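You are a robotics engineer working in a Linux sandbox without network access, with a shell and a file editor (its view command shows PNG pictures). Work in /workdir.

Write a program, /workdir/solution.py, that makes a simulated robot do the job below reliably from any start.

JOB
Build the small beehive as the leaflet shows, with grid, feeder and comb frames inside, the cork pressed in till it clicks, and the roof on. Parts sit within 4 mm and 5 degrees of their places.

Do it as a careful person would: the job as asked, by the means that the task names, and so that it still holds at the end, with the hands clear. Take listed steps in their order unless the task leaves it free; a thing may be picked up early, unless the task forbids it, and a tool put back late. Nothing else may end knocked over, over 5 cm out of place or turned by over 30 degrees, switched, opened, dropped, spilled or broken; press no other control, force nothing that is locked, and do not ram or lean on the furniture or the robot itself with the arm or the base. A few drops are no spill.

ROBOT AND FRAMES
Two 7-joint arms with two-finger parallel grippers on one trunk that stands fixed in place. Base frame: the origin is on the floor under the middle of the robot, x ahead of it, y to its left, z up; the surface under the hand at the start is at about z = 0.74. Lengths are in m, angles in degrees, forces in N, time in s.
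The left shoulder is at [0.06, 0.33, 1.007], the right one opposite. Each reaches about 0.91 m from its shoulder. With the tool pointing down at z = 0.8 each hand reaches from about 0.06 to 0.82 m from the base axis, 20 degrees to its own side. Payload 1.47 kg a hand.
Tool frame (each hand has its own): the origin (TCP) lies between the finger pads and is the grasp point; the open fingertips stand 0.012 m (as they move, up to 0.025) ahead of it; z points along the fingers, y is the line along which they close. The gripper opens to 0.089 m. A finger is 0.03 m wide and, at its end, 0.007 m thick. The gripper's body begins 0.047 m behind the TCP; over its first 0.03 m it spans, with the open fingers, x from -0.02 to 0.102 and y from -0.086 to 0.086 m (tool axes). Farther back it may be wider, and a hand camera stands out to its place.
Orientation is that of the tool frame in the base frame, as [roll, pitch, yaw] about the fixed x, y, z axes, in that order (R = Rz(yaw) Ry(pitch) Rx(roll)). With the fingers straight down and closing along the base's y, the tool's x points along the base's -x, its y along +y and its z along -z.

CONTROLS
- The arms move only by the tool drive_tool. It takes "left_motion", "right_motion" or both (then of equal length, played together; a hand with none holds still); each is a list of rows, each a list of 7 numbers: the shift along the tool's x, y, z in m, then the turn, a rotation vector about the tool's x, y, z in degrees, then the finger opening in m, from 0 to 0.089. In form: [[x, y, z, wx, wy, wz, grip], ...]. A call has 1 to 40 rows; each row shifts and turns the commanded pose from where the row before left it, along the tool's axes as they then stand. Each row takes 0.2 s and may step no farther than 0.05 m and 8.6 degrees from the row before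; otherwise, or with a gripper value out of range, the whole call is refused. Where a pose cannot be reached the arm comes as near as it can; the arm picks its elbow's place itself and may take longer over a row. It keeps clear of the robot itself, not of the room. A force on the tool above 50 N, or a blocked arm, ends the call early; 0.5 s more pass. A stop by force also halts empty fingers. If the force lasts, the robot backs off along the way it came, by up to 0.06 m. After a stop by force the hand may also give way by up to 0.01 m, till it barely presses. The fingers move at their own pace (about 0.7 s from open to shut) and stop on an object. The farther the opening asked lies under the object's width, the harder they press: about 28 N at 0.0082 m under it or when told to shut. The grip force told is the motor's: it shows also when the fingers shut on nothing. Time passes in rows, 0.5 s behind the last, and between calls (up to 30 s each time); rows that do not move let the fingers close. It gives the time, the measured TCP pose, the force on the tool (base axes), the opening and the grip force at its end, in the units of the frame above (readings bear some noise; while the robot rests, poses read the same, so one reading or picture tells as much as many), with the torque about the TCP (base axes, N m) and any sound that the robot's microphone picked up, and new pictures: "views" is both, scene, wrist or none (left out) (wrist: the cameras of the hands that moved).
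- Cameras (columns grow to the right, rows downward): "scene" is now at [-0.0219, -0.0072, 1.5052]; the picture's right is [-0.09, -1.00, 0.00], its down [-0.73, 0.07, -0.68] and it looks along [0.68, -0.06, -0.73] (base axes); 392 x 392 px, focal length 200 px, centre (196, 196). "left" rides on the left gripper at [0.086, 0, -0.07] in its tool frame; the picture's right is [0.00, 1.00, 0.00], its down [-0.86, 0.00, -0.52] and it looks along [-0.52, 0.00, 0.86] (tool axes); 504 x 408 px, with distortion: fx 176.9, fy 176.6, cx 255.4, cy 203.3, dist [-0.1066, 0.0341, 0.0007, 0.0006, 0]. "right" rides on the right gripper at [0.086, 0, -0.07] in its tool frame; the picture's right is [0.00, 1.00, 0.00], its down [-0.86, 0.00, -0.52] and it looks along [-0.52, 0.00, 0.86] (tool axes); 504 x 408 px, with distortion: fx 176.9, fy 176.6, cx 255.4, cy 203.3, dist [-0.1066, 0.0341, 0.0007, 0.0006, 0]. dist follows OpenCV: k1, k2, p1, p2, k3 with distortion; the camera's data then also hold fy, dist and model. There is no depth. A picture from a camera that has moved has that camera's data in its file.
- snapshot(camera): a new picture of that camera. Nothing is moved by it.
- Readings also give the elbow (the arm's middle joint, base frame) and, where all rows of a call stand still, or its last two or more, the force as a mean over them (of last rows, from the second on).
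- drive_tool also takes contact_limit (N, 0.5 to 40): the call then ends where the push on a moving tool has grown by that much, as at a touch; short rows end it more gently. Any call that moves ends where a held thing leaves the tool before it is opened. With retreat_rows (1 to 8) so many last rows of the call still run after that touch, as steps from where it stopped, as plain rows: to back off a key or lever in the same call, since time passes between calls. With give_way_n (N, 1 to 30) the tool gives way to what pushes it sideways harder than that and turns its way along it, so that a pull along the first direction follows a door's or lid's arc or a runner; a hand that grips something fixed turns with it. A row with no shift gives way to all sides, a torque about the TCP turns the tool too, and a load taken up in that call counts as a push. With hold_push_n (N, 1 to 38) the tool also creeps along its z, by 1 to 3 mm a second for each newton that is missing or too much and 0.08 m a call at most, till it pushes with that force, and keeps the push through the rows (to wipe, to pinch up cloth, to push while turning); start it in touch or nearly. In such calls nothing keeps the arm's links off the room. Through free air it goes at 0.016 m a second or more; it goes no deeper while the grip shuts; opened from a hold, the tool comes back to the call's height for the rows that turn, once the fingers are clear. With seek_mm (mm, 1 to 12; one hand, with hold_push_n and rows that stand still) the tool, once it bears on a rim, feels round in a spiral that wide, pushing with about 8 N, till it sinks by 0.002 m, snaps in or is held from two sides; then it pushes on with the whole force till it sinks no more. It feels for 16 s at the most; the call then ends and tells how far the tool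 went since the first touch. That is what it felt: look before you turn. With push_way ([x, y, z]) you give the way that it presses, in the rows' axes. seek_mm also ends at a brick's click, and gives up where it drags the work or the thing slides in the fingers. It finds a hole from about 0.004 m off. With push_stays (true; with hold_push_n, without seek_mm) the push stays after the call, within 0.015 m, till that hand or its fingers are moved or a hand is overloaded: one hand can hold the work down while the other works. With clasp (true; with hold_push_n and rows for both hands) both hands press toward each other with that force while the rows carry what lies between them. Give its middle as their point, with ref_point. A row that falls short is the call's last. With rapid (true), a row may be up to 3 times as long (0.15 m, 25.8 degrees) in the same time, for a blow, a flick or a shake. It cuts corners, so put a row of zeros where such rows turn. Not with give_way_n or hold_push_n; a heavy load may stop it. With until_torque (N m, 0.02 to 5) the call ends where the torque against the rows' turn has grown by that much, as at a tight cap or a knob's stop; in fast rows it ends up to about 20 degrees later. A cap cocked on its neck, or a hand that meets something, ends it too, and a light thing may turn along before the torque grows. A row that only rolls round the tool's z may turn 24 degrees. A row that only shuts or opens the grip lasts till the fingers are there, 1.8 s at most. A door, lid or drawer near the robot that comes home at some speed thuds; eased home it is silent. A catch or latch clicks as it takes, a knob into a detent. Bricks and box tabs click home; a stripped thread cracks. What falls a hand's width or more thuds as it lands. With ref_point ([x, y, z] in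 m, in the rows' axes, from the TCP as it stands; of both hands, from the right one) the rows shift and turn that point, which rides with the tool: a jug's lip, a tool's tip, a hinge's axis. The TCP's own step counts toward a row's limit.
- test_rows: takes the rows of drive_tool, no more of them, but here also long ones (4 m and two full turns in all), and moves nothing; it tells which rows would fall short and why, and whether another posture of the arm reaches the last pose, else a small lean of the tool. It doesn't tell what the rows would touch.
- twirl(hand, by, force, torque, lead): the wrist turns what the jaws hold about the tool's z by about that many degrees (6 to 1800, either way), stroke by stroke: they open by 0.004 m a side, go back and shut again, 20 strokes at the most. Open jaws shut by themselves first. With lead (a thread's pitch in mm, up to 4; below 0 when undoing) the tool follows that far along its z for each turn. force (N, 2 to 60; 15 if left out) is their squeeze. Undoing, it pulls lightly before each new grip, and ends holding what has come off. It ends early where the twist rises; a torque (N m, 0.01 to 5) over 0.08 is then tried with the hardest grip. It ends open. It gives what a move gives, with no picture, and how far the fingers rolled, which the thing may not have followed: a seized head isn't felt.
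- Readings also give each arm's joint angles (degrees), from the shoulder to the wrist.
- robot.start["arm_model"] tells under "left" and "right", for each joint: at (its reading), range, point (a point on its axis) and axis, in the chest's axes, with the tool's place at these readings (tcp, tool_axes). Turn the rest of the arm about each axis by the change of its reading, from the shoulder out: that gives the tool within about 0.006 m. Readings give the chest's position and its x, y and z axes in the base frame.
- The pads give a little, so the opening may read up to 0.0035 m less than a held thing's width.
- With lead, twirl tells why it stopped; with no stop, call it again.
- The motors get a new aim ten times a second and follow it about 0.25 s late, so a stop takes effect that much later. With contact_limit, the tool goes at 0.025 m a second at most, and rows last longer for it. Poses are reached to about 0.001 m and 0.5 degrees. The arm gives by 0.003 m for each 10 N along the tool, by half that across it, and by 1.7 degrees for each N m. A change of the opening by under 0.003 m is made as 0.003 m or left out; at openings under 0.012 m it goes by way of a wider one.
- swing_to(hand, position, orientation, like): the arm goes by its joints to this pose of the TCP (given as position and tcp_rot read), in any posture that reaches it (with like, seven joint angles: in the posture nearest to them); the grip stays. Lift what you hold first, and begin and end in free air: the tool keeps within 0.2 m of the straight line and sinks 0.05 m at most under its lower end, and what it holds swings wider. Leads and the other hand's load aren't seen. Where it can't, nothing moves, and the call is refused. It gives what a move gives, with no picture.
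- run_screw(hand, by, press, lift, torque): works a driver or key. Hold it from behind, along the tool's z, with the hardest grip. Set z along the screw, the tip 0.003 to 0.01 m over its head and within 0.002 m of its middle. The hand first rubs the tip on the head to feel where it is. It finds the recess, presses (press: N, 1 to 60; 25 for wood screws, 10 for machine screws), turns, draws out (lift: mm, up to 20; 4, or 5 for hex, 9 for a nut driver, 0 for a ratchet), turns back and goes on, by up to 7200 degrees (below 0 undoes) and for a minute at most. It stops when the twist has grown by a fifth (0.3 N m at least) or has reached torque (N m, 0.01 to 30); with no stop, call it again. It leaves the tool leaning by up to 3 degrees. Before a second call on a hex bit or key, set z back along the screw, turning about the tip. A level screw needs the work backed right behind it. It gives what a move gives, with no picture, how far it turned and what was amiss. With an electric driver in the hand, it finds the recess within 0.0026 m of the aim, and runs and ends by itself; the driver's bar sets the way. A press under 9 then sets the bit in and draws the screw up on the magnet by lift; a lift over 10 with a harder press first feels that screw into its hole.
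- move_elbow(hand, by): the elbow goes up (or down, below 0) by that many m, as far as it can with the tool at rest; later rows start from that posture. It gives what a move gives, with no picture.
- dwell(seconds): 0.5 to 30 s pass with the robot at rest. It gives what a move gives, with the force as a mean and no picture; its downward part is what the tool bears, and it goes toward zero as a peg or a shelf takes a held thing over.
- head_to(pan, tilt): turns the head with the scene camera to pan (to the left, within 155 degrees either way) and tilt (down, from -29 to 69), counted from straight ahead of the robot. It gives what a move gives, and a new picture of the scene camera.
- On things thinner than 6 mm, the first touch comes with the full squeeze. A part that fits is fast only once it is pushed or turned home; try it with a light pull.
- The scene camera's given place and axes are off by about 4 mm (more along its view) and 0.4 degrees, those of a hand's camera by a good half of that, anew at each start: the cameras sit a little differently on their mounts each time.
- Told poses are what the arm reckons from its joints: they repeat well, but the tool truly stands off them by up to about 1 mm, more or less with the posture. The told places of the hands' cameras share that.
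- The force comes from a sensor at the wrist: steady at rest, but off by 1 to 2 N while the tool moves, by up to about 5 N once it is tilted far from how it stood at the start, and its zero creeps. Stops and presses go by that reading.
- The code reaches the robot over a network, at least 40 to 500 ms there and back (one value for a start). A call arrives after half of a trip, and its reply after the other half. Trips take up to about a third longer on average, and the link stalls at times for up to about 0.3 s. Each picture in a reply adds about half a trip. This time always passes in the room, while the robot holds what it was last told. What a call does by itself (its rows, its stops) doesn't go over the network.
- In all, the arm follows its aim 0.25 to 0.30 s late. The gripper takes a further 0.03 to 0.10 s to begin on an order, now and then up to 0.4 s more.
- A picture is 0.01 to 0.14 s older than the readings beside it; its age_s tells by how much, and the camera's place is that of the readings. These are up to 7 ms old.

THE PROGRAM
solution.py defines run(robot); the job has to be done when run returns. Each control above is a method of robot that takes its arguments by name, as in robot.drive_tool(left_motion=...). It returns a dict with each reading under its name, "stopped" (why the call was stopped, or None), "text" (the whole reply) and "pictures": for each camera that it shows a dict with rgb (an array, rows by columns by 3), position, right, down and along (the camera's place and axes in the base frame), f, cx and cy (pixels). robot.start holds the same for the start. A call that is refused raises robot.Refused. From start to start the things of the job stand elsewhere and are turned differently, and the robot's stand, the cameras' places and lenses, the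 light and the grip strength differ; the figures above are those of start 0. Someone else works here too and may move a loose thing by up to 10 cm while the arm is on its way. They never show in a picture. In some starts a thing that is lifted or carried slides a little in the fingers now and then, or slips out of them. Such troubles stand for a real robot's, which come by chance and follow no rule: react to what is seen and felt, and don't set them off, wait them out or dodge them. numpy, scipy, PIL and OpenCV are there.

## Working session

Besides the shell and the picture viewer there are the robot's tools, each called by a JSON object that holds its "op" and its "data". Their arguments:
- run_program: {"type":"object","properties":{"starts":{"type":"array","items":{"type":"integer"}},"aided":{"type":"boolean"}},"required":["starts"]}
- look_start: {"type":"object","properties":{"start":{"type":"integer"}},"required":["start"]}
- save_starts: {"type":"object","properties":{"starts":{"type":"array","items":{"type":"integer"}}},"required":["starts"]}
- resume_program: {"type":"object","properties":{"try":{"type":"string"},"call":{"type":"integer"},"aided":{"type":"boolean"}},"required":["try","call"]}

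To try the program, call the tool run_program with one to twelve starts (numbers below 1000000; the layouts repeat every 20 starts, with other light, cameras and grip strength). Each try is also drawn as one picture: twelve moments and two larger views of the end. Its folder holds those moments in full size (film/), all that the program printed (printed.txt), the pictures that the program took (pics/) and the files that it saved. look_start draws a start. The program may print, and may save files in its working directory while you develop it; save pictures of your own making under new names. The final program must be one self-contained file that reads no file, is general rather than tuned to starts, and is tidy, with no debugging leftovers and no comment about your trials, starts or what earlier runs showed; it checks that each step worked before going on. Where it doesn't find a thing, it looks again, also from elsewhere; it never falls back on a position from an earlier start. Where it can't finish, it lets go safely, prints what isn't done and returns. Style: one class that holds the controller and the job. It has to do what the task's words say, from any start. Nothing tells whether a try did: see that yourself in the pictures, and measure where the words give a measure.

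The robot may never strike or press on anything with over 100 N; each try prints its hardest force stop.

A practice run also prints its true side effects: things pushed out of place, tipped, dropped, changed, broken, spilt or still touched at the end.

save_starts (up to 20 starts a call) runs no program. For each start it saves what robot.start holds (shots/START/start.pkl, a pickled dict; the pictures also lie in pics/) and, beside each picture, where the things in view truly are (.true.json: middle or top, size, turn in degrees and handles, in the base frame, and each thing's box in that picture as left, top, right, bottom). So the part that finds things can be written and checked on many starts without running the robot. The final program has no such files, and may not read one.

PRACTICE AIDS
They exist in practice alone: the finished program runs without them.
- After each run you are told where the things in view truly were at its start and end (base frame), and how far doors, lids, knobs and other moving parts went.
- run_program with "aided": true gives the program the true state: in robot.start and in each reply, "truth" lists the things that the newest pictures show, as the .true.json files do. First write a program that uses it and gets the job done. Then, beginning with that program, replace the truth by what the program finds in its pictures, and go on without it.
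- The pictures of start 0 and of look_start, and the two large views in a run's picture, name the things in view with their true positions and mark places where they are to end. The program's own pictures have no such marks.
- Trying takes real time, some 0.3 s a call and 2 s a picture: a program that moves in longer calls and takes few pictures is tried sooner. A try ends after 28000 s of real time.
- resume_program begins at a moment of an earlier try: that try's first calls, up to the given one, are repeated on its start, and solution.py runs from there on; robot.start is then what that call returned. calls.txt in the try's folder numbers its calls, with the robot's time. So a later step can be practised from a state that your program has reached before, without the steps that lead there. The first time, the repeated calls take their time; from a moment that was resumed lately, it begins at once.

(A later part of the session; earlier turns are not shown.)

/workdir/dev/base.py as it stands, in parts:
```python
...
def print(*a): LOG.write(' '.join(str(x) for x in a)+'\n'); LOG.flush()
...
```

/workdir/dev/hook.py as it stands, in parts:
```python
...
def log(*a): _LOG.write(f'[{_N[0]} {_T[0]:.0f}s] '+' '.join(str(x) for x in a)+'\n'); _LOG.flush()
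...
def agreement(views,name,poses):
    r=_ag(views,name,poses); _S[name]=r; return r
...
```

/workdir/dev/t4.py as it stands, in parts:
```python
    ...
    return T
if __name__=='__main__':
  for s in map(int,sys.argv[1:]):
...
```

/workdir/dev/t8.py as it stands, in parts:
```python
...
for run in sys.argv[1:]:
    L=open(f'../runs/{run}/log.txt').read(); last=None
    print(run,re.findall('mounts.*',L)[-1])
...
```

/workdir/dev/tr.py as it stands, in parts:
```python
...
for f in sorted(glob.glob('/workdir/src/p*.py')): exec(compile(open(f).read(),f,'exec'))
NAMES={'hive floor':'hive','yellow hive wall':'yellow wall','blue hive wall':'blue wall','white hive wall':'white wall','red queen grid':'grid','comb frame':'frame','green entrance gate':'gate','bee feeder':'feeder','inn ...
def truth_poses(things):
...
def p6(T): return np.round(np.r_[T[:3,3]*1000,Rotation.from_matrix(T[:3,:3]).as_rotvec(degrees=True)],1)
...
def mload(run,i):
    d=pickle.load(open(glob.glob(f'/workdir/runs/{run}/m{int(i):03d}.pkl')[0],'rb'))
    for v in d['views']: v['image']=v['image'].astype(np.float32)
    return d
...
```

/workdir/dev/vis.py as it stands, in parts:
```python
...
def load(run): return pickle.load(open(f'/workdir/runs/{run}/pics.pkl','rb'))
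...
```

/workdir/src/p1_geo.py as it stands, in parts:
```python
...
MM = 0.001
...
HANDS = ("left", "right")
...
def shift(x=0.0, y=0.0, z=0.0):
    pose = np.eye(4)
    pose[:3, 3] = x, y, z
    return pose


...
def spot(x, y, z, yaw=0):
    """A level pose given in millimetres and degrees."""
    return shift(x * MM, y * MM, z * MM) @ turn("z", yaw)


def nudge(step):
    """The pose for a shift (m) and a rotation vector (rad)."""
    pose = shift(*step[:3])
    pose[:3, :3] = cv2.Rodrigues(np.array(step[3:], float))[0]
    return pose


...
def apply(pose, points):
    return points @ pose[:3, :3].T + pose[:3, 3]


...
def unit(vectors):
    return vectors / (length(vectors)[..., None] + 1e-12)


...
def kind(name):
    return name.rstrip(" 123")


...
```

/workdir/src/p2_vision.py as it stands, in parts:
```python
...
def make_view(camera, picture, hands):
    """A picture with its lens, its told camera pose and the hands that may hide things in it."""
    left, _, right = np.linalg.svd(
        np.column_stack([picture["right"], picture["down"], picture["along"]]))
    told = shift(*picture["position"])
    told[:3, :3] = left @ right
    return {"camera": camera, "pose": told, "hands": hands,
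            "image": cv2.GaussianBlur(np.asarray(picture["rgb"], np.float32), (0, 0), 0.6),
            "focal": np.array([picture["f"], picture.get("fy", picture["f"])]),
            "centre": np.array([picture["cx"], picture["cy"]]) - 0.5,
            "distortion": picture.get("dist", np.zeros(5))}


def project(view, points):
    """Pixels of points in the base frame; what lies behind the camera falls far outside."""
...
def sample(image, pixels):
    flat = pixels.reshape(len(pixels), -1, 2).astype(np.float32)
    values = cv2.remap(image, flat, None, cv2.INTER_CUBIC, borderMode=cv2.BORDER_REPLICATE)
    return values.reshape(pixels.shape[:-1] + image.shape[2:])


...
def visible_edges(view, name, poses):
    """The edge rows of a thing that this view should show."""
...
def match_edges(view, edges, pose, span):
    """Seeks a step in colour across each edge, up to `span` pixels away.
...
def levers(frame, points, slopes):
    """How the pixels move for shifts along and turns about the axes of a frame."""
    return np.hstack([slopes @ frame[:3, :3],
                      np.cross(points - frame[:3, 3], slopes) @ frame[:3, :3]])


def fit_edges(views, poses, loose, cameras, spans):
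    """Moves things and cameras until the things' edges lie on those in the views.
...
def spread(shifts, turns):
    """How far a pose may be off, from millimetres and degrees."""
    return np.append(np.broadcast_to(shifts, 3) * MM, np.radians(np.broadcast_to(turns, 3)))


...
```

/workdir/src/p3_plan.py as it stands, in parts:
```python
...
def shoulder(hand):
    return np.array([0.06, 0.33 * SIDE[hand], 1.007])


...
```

```bash
cd /workdir/dev; export OMP_NUM_THREADS=1 OPENBLAS_NUM_THREADS=1; cat > t9.py <<'E'
from tr import *
import re
def collect(run):
    L=open(f'../runs/{run}/log.txt').read(); last=None; ids=[1]
    for i,c,n,a in re.findall(r' m(\d+) (lr|rl) \| ([a-z ]+\d?) [01]\.\d\d \([^)]*\) \| hive (\S+) [^|]*\n',L):
        if n!=last and float(a)>0.75: ids.append(int(i)); last=n
    obs=[]; objs={}
    for i in ids:
        d=mload(run,i); P=d['after']['poses']; V=d['views']; names=['hive']
        if i==1:
            st=pickle.load(open(sorted(glob.glob(f'../runs/{run}/state*'),key=lambda s:int(re.findall(r'\d+',s)[-1]))[0],'rb')); P=st['poses']; V=[{**v,'pose':v['pose']@st['mounts'][v['camera']]} for v in V[1:]]
        names=['hive','rack','cover','roof']
        for v in V:
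            Q,s=fit_edges([v],P,[([n],P[n],spread((1,1,0),(0,0,.3))) for n in names],{v['camera']:spread(3,0.5)},(4,3,3,2,2,2))
            w={**v,'pose':v['pose']@s[v['camera']]}
            for n in names:
                e=visible_edges(w,n,Q)
                if len(e)<20 or (agreement([w],n,Q) or 0)<0.6: continue
                pts,sl,m,wt=match_edges(w,e,Q[n],2); k=(np.abs(m)<1.2)&(wt>0.1)
                px=project(w,pts); al=unit(project(w,apply(Q[n],e[:,0]+1e-5*e[:,1]))-px); ac=al[:,::-1]*[1,-1]
                key=(n,i if n=='hive' else 0); objs.setdefault(key,P[n])
                obs.append((v,key,e[k,0],(px+ac*m[:,None])[k],ac[k],wt[k]**.5,i))
    return obs,objs
def solve(obs,objs,use):
    keys=list(objs); groups={'mount':6,'f':1,'c':2,'k':1,'base':3,'brot':3,'asp':1}; off={}; n=3*len(keys)
    for g in use:
        for c in HANDS: off[g,c]=slice(n,n+groups[g]); n+=groups[g]
    def res(x,split=False):
        R=[]
        for v,key,p,t,ac,w,i in obs:
            c=v['camera']; G=lambda g:x[off[g,c]] if g in use else np.zeros(groups[g]); j=keys.index(key)*3
            u={**v,'pose':shift(*(G('base')*MM+shoulder(c)))@nudge([0,0,0,*np.radians(G('brot'))])@shift(*-shoulder(c))@v['pose']@nudge(np.r_[G('mount')[:3]*MM,np.radians(G('mount')[3:])]),'focal':v['focal']*(1+G('f')/100)*[1,1+G('asp')[0]/100],'centre':v['centre']+G('c'),'distortion':np.array(v['distortion'])+[G('k')[0]/100,0,0,0,0]}
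            R.append(((project(u,apply(objs[key]@spot(x[j],x[j+1],0,x[j+2]),p))-t)*ac).sum(1)*w)
        return R if split else np.concatenate(R)
    x=np.zeros(n)
    for _ in range(2):
        r=res(x); J=np.array([(res(x+1e-3*e)-r)/1e-3 for e in np.eye(n)]).T; x-=np.linalg.solve(J.T@J+1e-3*np.eye(n),J.T@r)
    print(' ',use,'rms %.3f'%(res(x)**2).mean()**.5,*[f'\n     {c[0]} '+' '.join(str(x[off[g,c]].round(2)) for g in use) for c in HANDS if use])
if __name__=='__main__':
  for run in sys.argv[1:]:
    obs,objs=collect(run); print(run,len(obs))
    for use in ([],['mount'],['mount','f','c','k'],['mount','base'],['mount','f','c','k','asp','base','brot']): solve(obs,objs,use)
E
python3 t9.py 012_start1 >/tmp/a.txt & python3 t9.py 012_start8 > /tmp/b.txt; wait; cat /tmp/a.txt /tmp/b.txt
```

```text
012_start1 63
  [] rms 0.667
  ['mount'] rms 0.548 
     l [-0.94 -1.27  0.4  -0.26  0.1  -0.19] 
     r [-0.95 -0.32  1.2  -0.12  0.04 -0.15]
  ['mount', 'f', 'c', 'k'] rms 0.546 
     l [-1.24 -1.37  0.66 -0.21  0.08 -0.18] [-0.05] [-0.26 -0.21] [-0.02] 
     r [-1.16  0.14  0.14 -0.29  0.   -0.14] [0.29] [-0.23  0.79] [-0.05]
  ['mount', 'base'] rms 0.420 
     l [-1.14 -1.88  2.45 -0.16  0.16 -0.25] [-0.96 -0.51  2.26] 
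     r [-1.21 -1.24  1.61 -0.06  0.11 -0.23] [0.73 0.21 1.47]
  ['mount', 'f', 'c', 'k', 'asp', 'base', 'brot'] rms 0.413 
     l [-1.04 -2.34  3.27 -0.04  0.19 -0.25] [-0.41] [ 0.16 -0.57] [0.13] [0.15] [0.23 0.71 2.2 ] [-0.05  0.02 -0.14] 
     r [-1.14 -1.36  2.11  0.06  0.11 -0.23] [-0.1] [ 0.04 -0.38] [0.07] [-0.12] [-0.06  0.91  0.89] [ 0.05 -0.08 -0.13]
012_start8 65
  [] rms 0.617
  ['mount'] rms 0.513 
     l [-0.86 -0.75  1.32 -0.18  0.05 -0.18] 
     r [-1.52 -1.52  0.53 -0.2   0.19 -0.06]
  ['mount', 'f', 'c', 'k'] rms 0.509 
     l [-0.79 -1.19  2.61  0.02  0.07 -0.18] [-0.19] [ 0.11 -0.86] [-0.18] 
     r [-1.81 -1.43  0.   -0.18  0.17 -0.06] [0.02] [-0.21 -0.  ] [0.14]
  ['mount', 'base'] rms 0.408 
     l [-0.78 -1.39  2.21 -0.15  0.09 -0.23] [-1.45 -1.11  1.38] 
     r [-1.52 -1.1   1.72 -0.04  0.19 -0.16] [ 0.03 -0.27  1.29]
  ['mount', 'f', 'c', 'k', 'asp', 'base', 'brot'] rms 0.392 
     l [-0.85 -1.7   2.41 -0.1   0.1  -0.19] [-0.22] [-0.02 -0.31] [0.1] [0.17] [0.66 0.61 2.35] [-0.08  0.15 -0.18] 
     r [-1.25 -1.05  2.85  0.12  0.2  -0.2 ] [-0.41] [ 0.2  -0.42] [0.04] [0.02] [-0.41  2.26  2.79] [-0.09  0.12 -0.26]
```

```bash
cd /workdir/dev; export OMP_NUM_THREADS=1 OPENBLAS_NUM_THREADS=1; cat > ba2.py <<'E'
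"""joint fit of plane offsets (global), calibration (per run), object poses, per-view noise"""
from tr import *
import re, scipy.sparse as sp, scipy.sparse.linalg as spl
class Sys:
    def __init__(s): s.idx={}; s.pri=[]; s.I=[];s.J=[];s.V=[];s.b=[];s.w=[];s.n=0;s.tag=[]
    def cols(s,key,pri):
        if key not in s.idx: s.idx[key]=np.arange(len(s.pri),len(s.pri)+len(pri)); s.pri+=list(pri)
        return s.idx[key]
    def put(s,rows,cols,vals): r,c=np.broadcast_arrays(rows+s.n,cols); s.I.append(r.ravel()); s.J.append(c.ravel()); s.V.append(vals.ravel())
    def solve(s):
        A=sp.csr_matrix((np.concatenate(s.V),(np.concatenate(s.I),np.concatenate(s.J))),shape=(s.n,len(s.pri)))@sp.diags(np.array(s.pri)); b=np.concatenate(s.b); w=np.concatenate(s.w); x=np.zeros(A.shape[1])
        for sc in (3,1,.5,.4,.4):
            t=w/(1+((b-A@x)/sc)**2); H=(A.T@sp.diags(t)@A+sp.eye(A.shape[1])).tocsc(); x=spl.spsolve(H,A.T@(t*b))
        r=b-A@x; s.x=x*np.array(s.pri); s.info=H.diagonal(); s.r=r; s.wt=w; print('rms %.3f med %.3f'%((w@r**2/w.sum())**.5,np.median(np.abs(r))))
    def get(s,k): return s.x[s.idx[k]]
def plane(kd,p,n):
    a=int(np.abs(n).argmax())
    if abs(n[a])<0.999 or (kd=='cork' and a<2): return (kd,'r',round(p[2]/MM),0)
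    sym=a<2 and not (kd in('yellow wall','blue wall') and abs(p[a])<0.09 and a==0) and not (kd=='hive' and p[1]<-0.0751) and kd!='rack' and not(kd=='gate' and a==1)
    return (kd,'xyz'[a],round((abs(p[a]) if sym else p[a])/MM,1),int(round(n[a]*(np.sign(p[a]) if sym else 1))))
def build(data,dims=1.0,base=(0,0,0),noise=(0.01,0.001),bright=0):
    S=Sys()
    for run,obs in data.items():
        for vi,(v,key,pose,free,e,miss,wt,sl,pol) in enumerate(obs):
            pts=apply(pose,e[:,0]); R=np.arange(len(e))[:,None]
            S.put(R,S.cols((run,'obj',key),free),levers(pose,pts,sl))
            L=-levers(v['pose'],pts,sl)
            S.put(R,S.cols((run,'mount',v['camera']),spread(5,1)),L); S.put(R,S.cols((run,'view',v['id']),spread(*noise)),L)
            S.put(R,S.cols((run,'base',v['camera']),np.array(base)*MM),-sl)
            S.put(R,S.cols((run,'bright',v['camera']),[bright]),pol)
            for j in(2,3):
                c=np.array([S.cols(('dim',plane(kind(key[0]),p,n)),[dims*MM])[0] for p,n in zip(e[:,0],e[:,j])])
                S.put(R[:,0],c,((e[:,j]@pose[:3,:3].T)*sl).sum(1))
            S.b.append(miss); S.w.append(wt); S.n+=len(e); S.tag+=[key[0]]*len(e)
    S.solve(); return S
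def observe(v,w,Q,P,n,key,free):
    """v told view, w registered view, Q registered poses, P linearisation poses"""
    e=visible_edges(w,n,Q)
    if len(e)<20 or (agreement([w],n,Q) or 0)<0.6: return []
    pts,sl,m,wt=match_edges(w,e,Q[n],2); k=(np.abs(m)<1.5)&(wt>0.1)
    px=project(w,pts); al=unit(project(w,apply(Q[n],e[:,0]+1e-5*e[:,1]))-px); ac=al[:,::-1]*[1,-1]; t=px+ac*m[:,None]
    a,b=(sample(v['image'],(t+s*1.5*ac)[:,None])[:,0].sum(1)+30 for s in(-1,1))
    miss=((t-project(v,apply(P[n],e[:,0])))*ac).sum(1)
    return [({x:v[x] for x in('pose','camera','id')},key,P[n],free,e[k],miss[k],wt[k],sl[k],((a-b)/(a+b))[k])]
def collect(run):
    L=open(f'../runs/{run}/log.txt').read(); last=None; ids=[1]
    for i,c,n,a in re.findall(r' m(\d+) (lr|rl) \| ([a-z ]+\d?) [01]\.\d\d \([^)]*\) \| hive (\S+) [^|]*\n',L):
        if n!=last and float(a)>0.75: ids.append(int(i)); last=n
    obs=[]; P0={}
    for i in ids:
        d=mload(run,i); P=d['after']['poses']; V=d['views']
        if i==1:
            st=pickle.load(open(sorted(glob.glob(f'../runs/{run}/state*'),key=lambda s:int(re.findall(r'\d+',s)[-1]))[0],'rb')); P=st['poses']; V=[{**v,'pose':v['pose']@st['mounts'][v['camera']]} for v in V[1:]]
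            P0={n:P[n] for n in ('rack','cover','roof')}
        names=['hive','rack','cover','roof']; P={**P,**P0}
        for j,v in enumerate(V):
            v['id']=(i,j)
            Q,s=fit_edges([v],P,[([n],P[n],spread((1,1,0),(0,0,.3))) for n in names],{v['camera']:spread(3,0.5)},(4,3,3,2,2,2))
            w={**v,'pose':v['pose']@s[v['camera']]}
            for n in names: obs+=observe(v,w,Q,P,n,(n,i if n=='hive' else 0),spread((9,9,0),(0,0,3)))
    return obs
def report(S,data,dims=False):
    for run in data:
        print(' ',run,*[f"{c[0]} {p6(nudge(S.get((run,'mount',c))))} {(S.get((run,'base',c))/MM).round(1)} {S.get((run,'bright',c)).round(2)}" for c in HANDS])
    if dims:
        D=sorted((k[1] for k in S.idx if k[0]=='dim'))
        for kd in sorted({d[0] for d in D}): print(kd,*[f"{d[1]}{d[2]:g}{'+-'[d[3]<0]}:{S.get(('dim',d))[0]/MM:.1f}" for d in D if d[0]==kd and S.info[S.idx['dim',d][0]]>25])
if __name__=='__main__':
    data={r:collect(r) for r in sys.argv[1:]}; pickle.dump(data,open('/tmp/ba.pkl','wb'))
    for kw in (dict(dims=0),dict(dims=0,bright=1),dict(dims=0,base=(3,3,3)),dict(dims=1),dict(dims=1,base=(3,3,3),bright=1),dict(dims=1,base=(3,3,3),bright=1,noise=(0.3,0.05))):
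        print(kw,end=' '); S=build(data,**kw); report(S,data,kw['dims'] and 'noise' in kw)
E
python3 ba2.py 012_start1 012_start8 008_start6
```

```text
{'dims': 0} rms 0.664 med 0.358
  012_start1 l [-0.3 -1.6  0.1 -0.3  0.  -0.1] [0. 0. 0.] [0.] r [-0.4 -0.1  1.2 -0.1 -0.  -0.1] [0. 0. 0.] [0.]
  012_start8 l [-1.  -1.4  1.4 -0.3  0.  -0.2] [0. 0. 0.] [0.] r [-1.2 -1.3  0.5 -0.2  0.1 -0.1] [0. 0. 0.] [0.]
  008_start6 l [-1.3 -0.6  0.6 -0.1  0.1 -0. ] [0. 0. 0.] [0.] r [-0.7 -0.3  1.2 -0.1  0.1 -0. ] [0. 0. 0.] [0.]
{'dims': 0, 'bright': 1} rms 0.663 med 0.349
  012_start1 l [-0.3 -1.5  0.1 -0.3  0.  -0.1] [0. 0. 0.] [0.11] r [-0.4 -0.1  1.2 -0.1 -0.  -0.1] [0. 0. 0.] [-0.04]
  012_start8 l [-1.1 -1.4  1.4 -0.3  0.  -0.2] [0. 0. 0.] [0.06] r [-1.2 -1.2  0.6 -0.2  0.2 -0.1] [0. 0. 0.] [-0.08]
  008_start6 l [-1.4 -0.6  0.6 -0.1  0.1 -0. ] [0. 0. 0.] [-0.14] r [-0.6 -0.4  1.2 -0.1  0.1 -0. ] [0. 0. 0.] [0.59]
{'dims': 0, 'base': (3, 3, 3)} rms 0.562 med 0.276
  012_start1 l [-1.2 -1.8  2.3 -0.2  0.2 -0.2] [-0.9 -0.5  1.9] [0.] r [-1.2 -1.1  1.6 -0.1  0.1 -0.2] [0.8 0.4 1.3] [0.]
  012_start8 l [-1.  -1.2  2.1 -0.1  0.1 -0.2] [-1.  -0.8  1.2] [0.] r [-1.5 -0.9  1.6 -0.   0.2 -0.2] [0.5 0.1 1. ] [0.]
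  008_start6 l [-1.2 -0.5  1.3 -0.1  0.2 -0.1] [-0.6 -0.3  0.5] [0.] r [-1.1  0.   1.   0.   0.1 -0.1] [0.5 0.4 0.5] [0.]
{'dims': 1} rms 0.579 med 0.288
  012_start1 l [-0.7 -2.4  1.6 -0.3  0.1 -0.1] [0. 0. 0.] [0.] r [-0.3 -1.1  2.2 -0.  -0.  -0.1] [0. 0. 0.] [0.]
  012_start8 l [-1.1 -1.7  2.2 -0.1  0.1 -0.1] [0. 0. 0.] [0.] r [-0.8 -2.3  1.8 -0.1  0.1 -0.1] [0. 0. 0.] [0.]
  008_start6 l [-1.1 -1.5  1.9 -0.1  0.1 -0. ] [0. 0. 0.] [0.] r [-1.1 -0.8  2.   0.1  0.1 -0.1] [0. 0. 0.] [0.]
{'dims': 1, 'base': (3, 3, 3), 'bright': 1} rms 0.499 med 0.199
  012_start1 l [-1.2 -1.6  2.2 -0.2  0.2 -0.2] [-0.9 -0.4  1.1] [0.24] r [-1.2 -1.1  1.9 -0.   0.1 -0.2] [0.8 0.4 1.1] [0.05]
  012_start8 l [-1.1 -0.6  1.8 -0.1  0.1 -0.2] [-0.9 -0.9  0.2] [0.18] r [-1.2 -0.5  1.8  0.   0.1 -0.2] [0.5 0.3 0.4] [-0.]
  008_start6 l [-1.3 -0.1  0.9 -0.   0.2 -0.1] [-0.6 -0.3 -0.4] [-0.01] r [-1.  -0.1  1.2  0.1  0.1 -0.1] [0.5 0.4 0.2] [0.74]
{'dims': 1, 'base': (3, 3, 3), 'bright': 1, 'noise': (0.3, 0.05)} rms 0.475 med 0.169
  012_start1 l [-1.3 -1.4  1.7 -0.2  0.2 -0.2] [-0.9 -0.3  0.9] [0.27] r [-1.  -1.7  1.8 -0.1  0.1 -0.2] [0.8 0.2 1.5] [0.08]
  012_start8 l [-1.2 -0.6  1.9 -0.1  0.1 -0.2] [-0.9 -0.8  0.4] [0.18] r [-1.1 -0.8  1.8 -0.   0.1 -0.2] [0.5 0.2 0.7] [-0.01]
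  008_start6 l [-1.4 -0.2  0.9 -0.   0.2 -0.1] [-0.6 -0.2 -0.3] [-0.02] r [-1.1 -0.2  1.2  0.1  0.1 -0.1] [0.6 0.3 0.5] [0.72]
cover r8+:-0.2 r26+:-0.1 x87.7+:0.4 x105.7+:0.5 y47.7+:0.2 y65.7+:0.3 z8+:-2.1 z8.1+:-2.1 z26+:-1.9
hive x-80-:-0.2 x0+:-0.3 x89-:-0.1 x96-:-0.1 x97.5+:-0.1 x106.5-:-0.1 x115+:0.0 y-105-:-0.1 y49-:-0.1 y56-:-0.0 y57.5+:-0.1 y66.5-:-0.1 y75+:-0.0 z0-:-3.7 z14.5+:-0.4 z15+:-0.5 z135+:-0.3
rack x-150-:-0.4 x-19+:-0.6 x124+:-0.6 x129+:-0.5 x150+:-0.7 y-165-:-0.8 y-143.4-:-0.2 y-137.4+:0.9 y-126.6-:0.4 y-120.6+:0.0 y-77.4-:-0.8 y-75.6-:-0.1 y-71.4+:0.4 y-69.6+:-0.5 y-60.6-:0.3 y-56.4+:0.4 y-54.6+:0.4 y-10.4-:-0.4 y-4.4+:-0.3 y4.4-:-0.6 y10.4+:0.2 y59.6-:-0.3 y65.6+:-0.5 y74.4-:-0.7 y80.4+:-0.3 y86-:0.8 y101.6-:0.1 y107.6+:-1.2 y112.4-:0.6 y124.6-:-0.3 y130.6+:-0.4 y139.4-:-0.8 y145.4+:0.1 y165+:-0.3 z15+:-0.7 z26+:0.5
roof x55+:-0.6 x125+:-0.4 y9.5+:-0.6 y85+:-0.2 z48+:-0.5 z69.5+:-1.1
```

```bash
cd /workdir && ls && ls dev runs && wc -l src/*.py && cat src/p1_geo.py
```

```text
dev
pics
runs
shots
solution.py
src
start0
view
dev:
ba.py
ba2.py
base.py
big.py
build.sh
col1.py
col2.py
col3.py
cols.pkl
dims.py
e1.py
e2.py
e3.py
e4.py
e5.py
ed.py
hook.py
lay.py
m1.py
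m2.pkl
m2.py
m2v.py
m3.pkl
m3.py
m4.py
m5.py
mv.py
sm.sh
src_bak1
t1.py
t2.py
t3.py
t4.py
t5.py
t6.py
t7.py
t8.py
t9.py
tr.py
vis.py
x1.py
zm.py

runs:
002_start1
003_start6
004_start1
004_start10
004_start13
004_start6
005_start1
006_start18
007_start11
007_start19
007_start2
007_start4
007_start9
008_start6
009_start6
010_start6
011_start6
012_start1
012_start2
012_start8
  297 src/p1_geo.py
  332 src/p2_vision.py
  271 src/p3_plan.py
  468 src/p4_job.py
 1368 total
"""Builds the small beehive in the order of its leaflet.

Every thing is a set of boxes and cylinders.  Things are found by colour and outline, then
measured by fitting their edges to the pictures of the hand cameras, which are calibrated on the
way.  Grips are planned against that model, with a hand-over where one hand cannot do the move.
Poses are 4 x 4 matrices in metres; the tables of shapes are in millimetres.
"""
import collections
import contextlib
import functools
import itertools

import cv2
import numpy as np
from scipy.spatial.transform import Rotation

MM = 0.001
TABLE = 0.74
HANDS = ("left", "right")
OTHER = {"left": "right", "right": "left"}
SIDE = {"left": 1, "right": -1}
WIDE_OPEN = 0.089


# ---------------------------------------------------------------------------------------- poses

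def shift(x=0.0, y=0.0, z=0.0):
    pose = np.eye(4)
    pose[:3, 3] = x, y, z
    return pose


def turn(axis, degrees):
    pose = np.eye(4)
    pose[:3, :3] = Rotation.from_euler(axis, degrees, degrees=True).as_matrix()
    return pose


def spot(x, y, z, yaw=0):
    """A level pose given in millimetres and degrees."""
    return shift(x * MM, y * MM, z * MM) @ turn("z", yaw)


def nudge(step):
    """The pose for a shift (m) and a rotation vector (rad)."""
    pose = shift(*step[:3])
    pose[:3, :3] = cv2.Rodrigues(np.array(step[3:], float))[0]
    return pose


inverse = np.linalg.inv


def apply(pose, points):
    return points @ pose[:3, :3].T + pose[:3, 3]


def length(vectors):
    return np.linalg.norm(vectors, axis=-1)


def unit(vectors):
    return vectors / (length(vectors)[..., None] + 1e-12)


def distance(first, second):
    return length(first[:3, 3] - second[:3, 3])


def angle_between(first, second):
    return np.degrees(Rotation.from_matrix(first[:3, :3].T @ second[:3, :3]).magnitude())


def pointing_down(x, y, z, yaw=0):
    """A tool pose with the fingers down; at yaw 0 the camera is on the robot's side."""
    return shift(x, y, z) @ turn("z", yaw) @ turn("y", 180)


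def between(start, end, step):
    """Poses along the straight way to `end`, at most `step` and 6 degrees apart."""
    way = end[:3, 3] - start[:3, 3]
    rotation = Rotation.from_matrix(start[:3, :3].T @ end[:3, :3]).as_rotvec()
    count = int(max(length(way) / step, np.degrees(length(rotation)) / 6)) + 1
    return [shift(*way * share) @ start @ nudge([0, 0, 0, *rotation * share])
            for share in np.arange(1, count + 1) / count]


# --------------------------------------------------------------------------------------- shapes

def box(material, *limits):
    return material, np.sort(np.reshape(limits, (3, 2))) * MM, False


def cylinder(material, x, radius, low, high):
    return material, np.array([[x - radius, x + radius], [-radius, radius], [low, high]]) * MM, True


def long_wall(material, inward):
    teeth = ((-94.5, -77), (-59, -41), (-23, -5), (13, 94.5))
    return ([box(material, -94.5, 94.5, -4, 4, 0, 81)]
            + [box(material, *tooth, -4, 4, 81, 90) for tooth in teeth]
            + [box("pine", x, x + 4, 4 * inward, 9 * inward, 16, 88) for x in (28.5, 40.5)])


SHAPES = {
    "hive": [box("pine", -115, 115, -75, 75, 0, 15), box("yellow", -80, 0, -105, -75, 0, 14.5)]
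    + [box("pine", a * x0, a * x1, b * y0, b * y1, 15, 135) for a in (1, -1) for b in (1, -1)
       for x0, x1, y0, y1 in ((96, 115, 56, 75), (89, 96, 66.5, 75), (89, 97.5, 49, 57.5),
                              (106.5, 115, 49, 56))],
    "rack": [box("walnut", -150, 150, -165, 165, 0, 15), box("walnut", -114, -106, 86, 98, 15, 63)]
    + [box("walnut", x - half, x + half, y + s * slot, y + s * (slot + 6), 15, 26) for s in (1, -1)
       for x, y, half, slot in ((40, 70, 83, 4.4), (40, 135, 83, 4.4), (74, 0, 55, 4.4),
                                (-74, 0, 55, 4.4), (-74, -66, 55, 3.6), (74, -66, 50, 5.4),
                                (74, -132, 50, 5.4), (-74, -132, 50, 5.4), (-110, 110, 23, 2.4))],
    "leaflet": [box("white", -210, 210, -3, 0, 3, 304)],
    "yellow wall": long_wall("yellow", 1)
    + [box("metal", -40 + s * x, -40 + s * 27.7, *y, 14, 39.5) for s in (1, -1)
       for x, y in ((23.8, (-9, -4)), (17.6, (-11, -9)))],
    "blue wall": long_wall("blue", -1),
    "white wall": [box("white", -55, 55, -4, 4, 0, 90)],
    "grid": [box("red", -57, 57, -3, 3, 0, 89)],
    "frame": [box("lath", -66, 66, -8, 8, 74, 82), box("comb", -50, 50, -3, 3, 6, 74),
              box("lath", -50, 50, -5, 5, 0, 6)]
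    + [box("lath", s * 50, s * 56, -5, 5, 0, 74) for s in (1, -1)],
    "feeder": [box("white", -25, 25, -4, 4, 46, 84), box("white", -27, 27, -47, 47, 0, 3)]
    + [box("white", *limits, 3, 60) for s in (1, -1)
       for limits in ((24 * s, 27 * s, -47, 47), (-24, 24, 44 * s, 47 * s))],
    "gate": [box("green", -22, 22, -1.8, 1.8, 0, 66), box("green", -9, 9, -22, -1.8, 48, 66)],
    "cover": [cylinder("walnut", 0, 11, 8, 26), box("ply", -105.7, 105.7, -47.7, 47.7, 0, 8),
              cylinder("table", 70, 11, 8, 8.1)]
    + [box("ply", -87.7, 87.7, s * 47.7, s * 65.7, 0, 8) for s in (1, -1)],
    "cork": [cylinder("cork", 0, 14, 7, 24), cylinder("cork", 0, 10, 0, 7)],
    "roof": [box("walnut", -55, 55, -9.5, 9.5, 48, 69.5),
             box("roofing", -125, 125, -85, 85, 0, 48)],
}

# Where the panels stand on the rack, and where each part belongs on the hive floor, step by step.
SLOTS = {"yellow wall": (40, 70), "blue wall": (40, 135), "white wall 1": (74, 0),
         "white wall 2": (-74, 0), "grid": (-74, -66), "frame 1": (74, -66),
         "frame 2": (74, -132), "frame 3": (-74, -132)}
PLACES = {"yellow wall": spot(0, -62, 15), "blue wall": spot(0, 62, 15),
          "white wall 1": spot(102, 0, 15, 90), "white wall 2": spot(-102, 0, 15, 90),
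          "grid": spot(36.5, 0, 15, 90), "feeder": spot(69.5, 0, 15),
          "frame 1": spot(4, 0, 23, 90), "frame 2": spot(-32, 0, 23, 90),
          "frame 3": spot(-68, 0, 23, 90), "gate": spot(-40, -68.5, 15),
          "cover": spot(0, 0, 105), "cork": spot(70, 0, 105), "roof": spot(0, 0, 95)}


def kind(name):
    return name.rstrip(" 123")


# The full rack is found by the upper parts of its coloured panels.
SHAPES["panels"] = [(material, np.array([limits[0] + x * MM, limits[1] + y * MM, [0.06, 0.102]]),
                     False)
                    for name, (x, y) in SLOTS.items()
                    for material, limits, _ in SHAPES[kind(name)][:1]
                    if material in ("blue", "yellow", "red")]


def contains(boxes, points):
    """For each point and each box, whether the point lies inside."""
    return ((points[:, None] > boxes[..., 0]) & (points[:, None] < boxes[..., 1])).all(2)


def corners(boxes):
    return boxes[:, np.arange(3), list(itertools.product((0, 1), repeat=3))]


def solid_edges(limits, is_round):
    """Rows of point, direction and the two outward normals along the edges of one solid."""
    axes, rows = np.eye(3), []
    if is_round:
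        radius = np.ptp(limits[0]) / 2
        for angle, end in itertools.product(np.radians(np.arange(0, 360, 9)), (0, 1)):
            out = np.array([np.cos(angle), np.sin(angle), 0])
            point = np.append(limits[:2].mean(1), limits[2, end]) + radius * out
            rows.append([point, np.cross(axes[2], out), out, axes[2] * (2 * end - 1)])
        return np.array(rows)
    for a, end_b, end_c in itertools.product(range(3), (0, 1), (0, 1)):
        b, c = (a + 1) % 3, (a + 2) % 3
        count = int(np.clip(np.ptp(limits[a]) / (2.5 * MM), 1, 32))
        for along in np.linspace(*limits[a], count + 2)[1:-1]:
            point = along * axes[a] + limits[b, end_b] * axes[b] + limits[c, end_c] * axes[c]
            rows.append([point, axes[a], axes[b] * (2 * end_b - 1), axes[c] * (2 * end_c - 1)])
    return np.array(rows)


def skin(boxes, count=256):
    """Points spread evenly over the outer faces: their places, normals, boxes and area each."""
    sizes = np.ptp(boxes, axis=2)
    areas = np.repeat(sizes.prod(1)[:, None] / sizes, 2).cumsum()
    draws = np.arange(1, count + 1)[:, None] * np.array([0.8567, 0.7339, 0.6287, 0.5386]) % 1
    owner, axis, end = np.unravel_index(np.searchsorted(areas, draws[:, 0] * areas[-1]),
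                                        boxes.shape)
    points = boxes[owner, :, 0] + draws[:, 1:] * sizes[owner]
    points[np.arange(count), axis] = boxes[owner, axis, end]
    normals = np.eye(3)[axis] * (2 * end - 1)[:, None]
    outer = ~contains(boxes, points + 0.05 * MM * normals).any(1)
    return points[outer], normals[outer], owner[outer], areas[-1] / count


@functools.lru_cache(None)
def model(name):
    """A thing's boxes, skin and sharp outer edges, in its own frame."""
    materials, boxes, rounds = (np.array(column) for column in zip(*SHAPES[kind(name)]))
    cores = boxes.copy()
    cores[rounds, :2] = boxes[rounds, :2] * 0.7 + boxes[rounds, :2].mean(2, keepdims=True) * 0.3
    edges = []
    for material, limits, is_round in zip(materials, boxes, rounds):
        rows = solid_edges(limits, is_round)
        points, first, second = rows[:, 0], rows[:, 2] * 0.4 * MM, rows[:, 3] * 0.4 * MM
        alike = cores[materials == material]
        edges.append(rows[~(contains(alike, points + first - second).any(1)
                            | contains(alike, points - first + second).any(1)
                            | contains(cores, points + first + second).any(1))])
    points = corners(boxes).reshape(-1, 3)
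    return {"materials": materials, "boxes": boxes, "rounds": rounds, "cores": cores,
            "edges": np.vstack(edges), "skin": skin((boxes + cores) / 2), "corners": points,
            "middle": (points.min(0) + points.max(0)) / 2, "size": np.ptp(points, axis=0)}


def middle(name, pose):
    return apply(pose, model(name)["middle"])


def fingertip(opening):
    """How far the fingertips stand ahead of the TCP; they swing on links of 55 mm."""
    return np.sqrt(0.055 ** 2 - (opening / 2 - 0.009) ** 2) - 0.030


def hand_boxes(opening):
    """Fingers, links, body, wrist and, last, the camera with its strut, in the tool frame."""
    pad, tip = opening / 2 / MM, fingertip(opening) / MM
    limits = [(-x, x, s * (pad + inner), s * (pad + outer), tip - back, tip - front)
              for x, inner, outer, front, back in ((15, 0, 7, 0, 9), (15, 0, 13, 9, 42),
                                                   (13, 2, 28, 42, 60), (13, 2, 50, 54, 95))
              for s in (1, -1)]
    limits += [(-23, 23, -53, 53, -60, -47), (-30, 30, -53, 53, -95, -60),
               (-38, 38, -53, 53, -175, -95), (-55, -30, -16, 16, -117, -77),
               (-45, 45, -45, 45, -290, -175), (30, 80, -6, 6, -122, -85),
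               (70, 108, -14, 14, -95, -60)]
    return np.sort(np.reshape(limits, (-1, 3, 2))) * MM


def gap(poses, boxes, other_pose, other_boxes):
    """For each pose of a body, how far it stays from another one (separating axes)."""
    poses = inverse(other_pose) @ np.reshape(poses, (-1, 4, 4))
    gaps = []
    for chunk in np.array_split(poses, len(poses) // 200 + 1):
        own = chunk[:, :3, :3].transpose(0, 2, 1)
        fixed = np.broadcast_to(np.eye(3), own.shape)
        crossed = np.cross(own[:, :, None], fixed[:, None]).reshape(-1, 9, 3) + 1e-9
        axes = np.concatenate([own, fixed, unit(crossed)], axis=1)
        local = axes @ chunk[:, :3, :3]
        first = local @ boxes.mean(2).T + axes @ chunk[:, :3, 3:]
        second = axes @ other_boxes.mean(2).T
        first_half = np.abs(local) @ np.ptp(boxes, axis=2).T / 2
        second_half = np.abs(axes) @ np.ptp(other_boxes, axis=2).T / 2
        apart = (np.abs(first[..., None] - second[:, :, None])
                 - first_half[..., None] - second_half[:, :, None])
        gaps.append(apart.max(1).min((1, 2)))
    return np.concatenate(gaps)


def bounds(boxes):
    return np.stack([boxes[..., 0].min(0), boxes[..., 1].max(0)], axis=1)[None]


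def clearance(poses, boxes, bodies):
    """For each pose of a body, its gap to the nearest of the (pose, boxes) in `bodies`."""
    poses = np.reshape(poses, (-1, 4, 4))
    least = np.ones(len(poses))
    for pose, others in bodies:
        gaps = gap(poses, bounds(boxes), pose, bounds(others))
        near = gaps < 0.06
        gaps[near] = gap(poses[near], boxes, pose, others)
        least = np.minimum(least, gaps)
    return least


def hidden(eye, points, bodies):
    """Which of the points have one of the bodies between them and the eye."""
    blocked = np.zeros(len(points), bool)
    for pose, boxes in bodies:
        origin = apply(inverse(pose), eye)
        rays = (points - eye) @ pose[:3, :3] + 1e-12
        hits = np.flatnonzero(~blocked)
        for limits in (bounds(boxes), boxes):
            cuts = (limits - origin[:, None]) / rays[hits, None, :, None]
            enter = np.minimum(cuts[..., 0], cuts[..., 1]).max(2)
            leave = np.maximum(cuts[..., 0], cuts[..., 1]).min(2)
            hits = hits[((enter < leave) & (enter < 1) & (leave > 0)).any(1)]
        blocked[hits] = True
    return blocked
```

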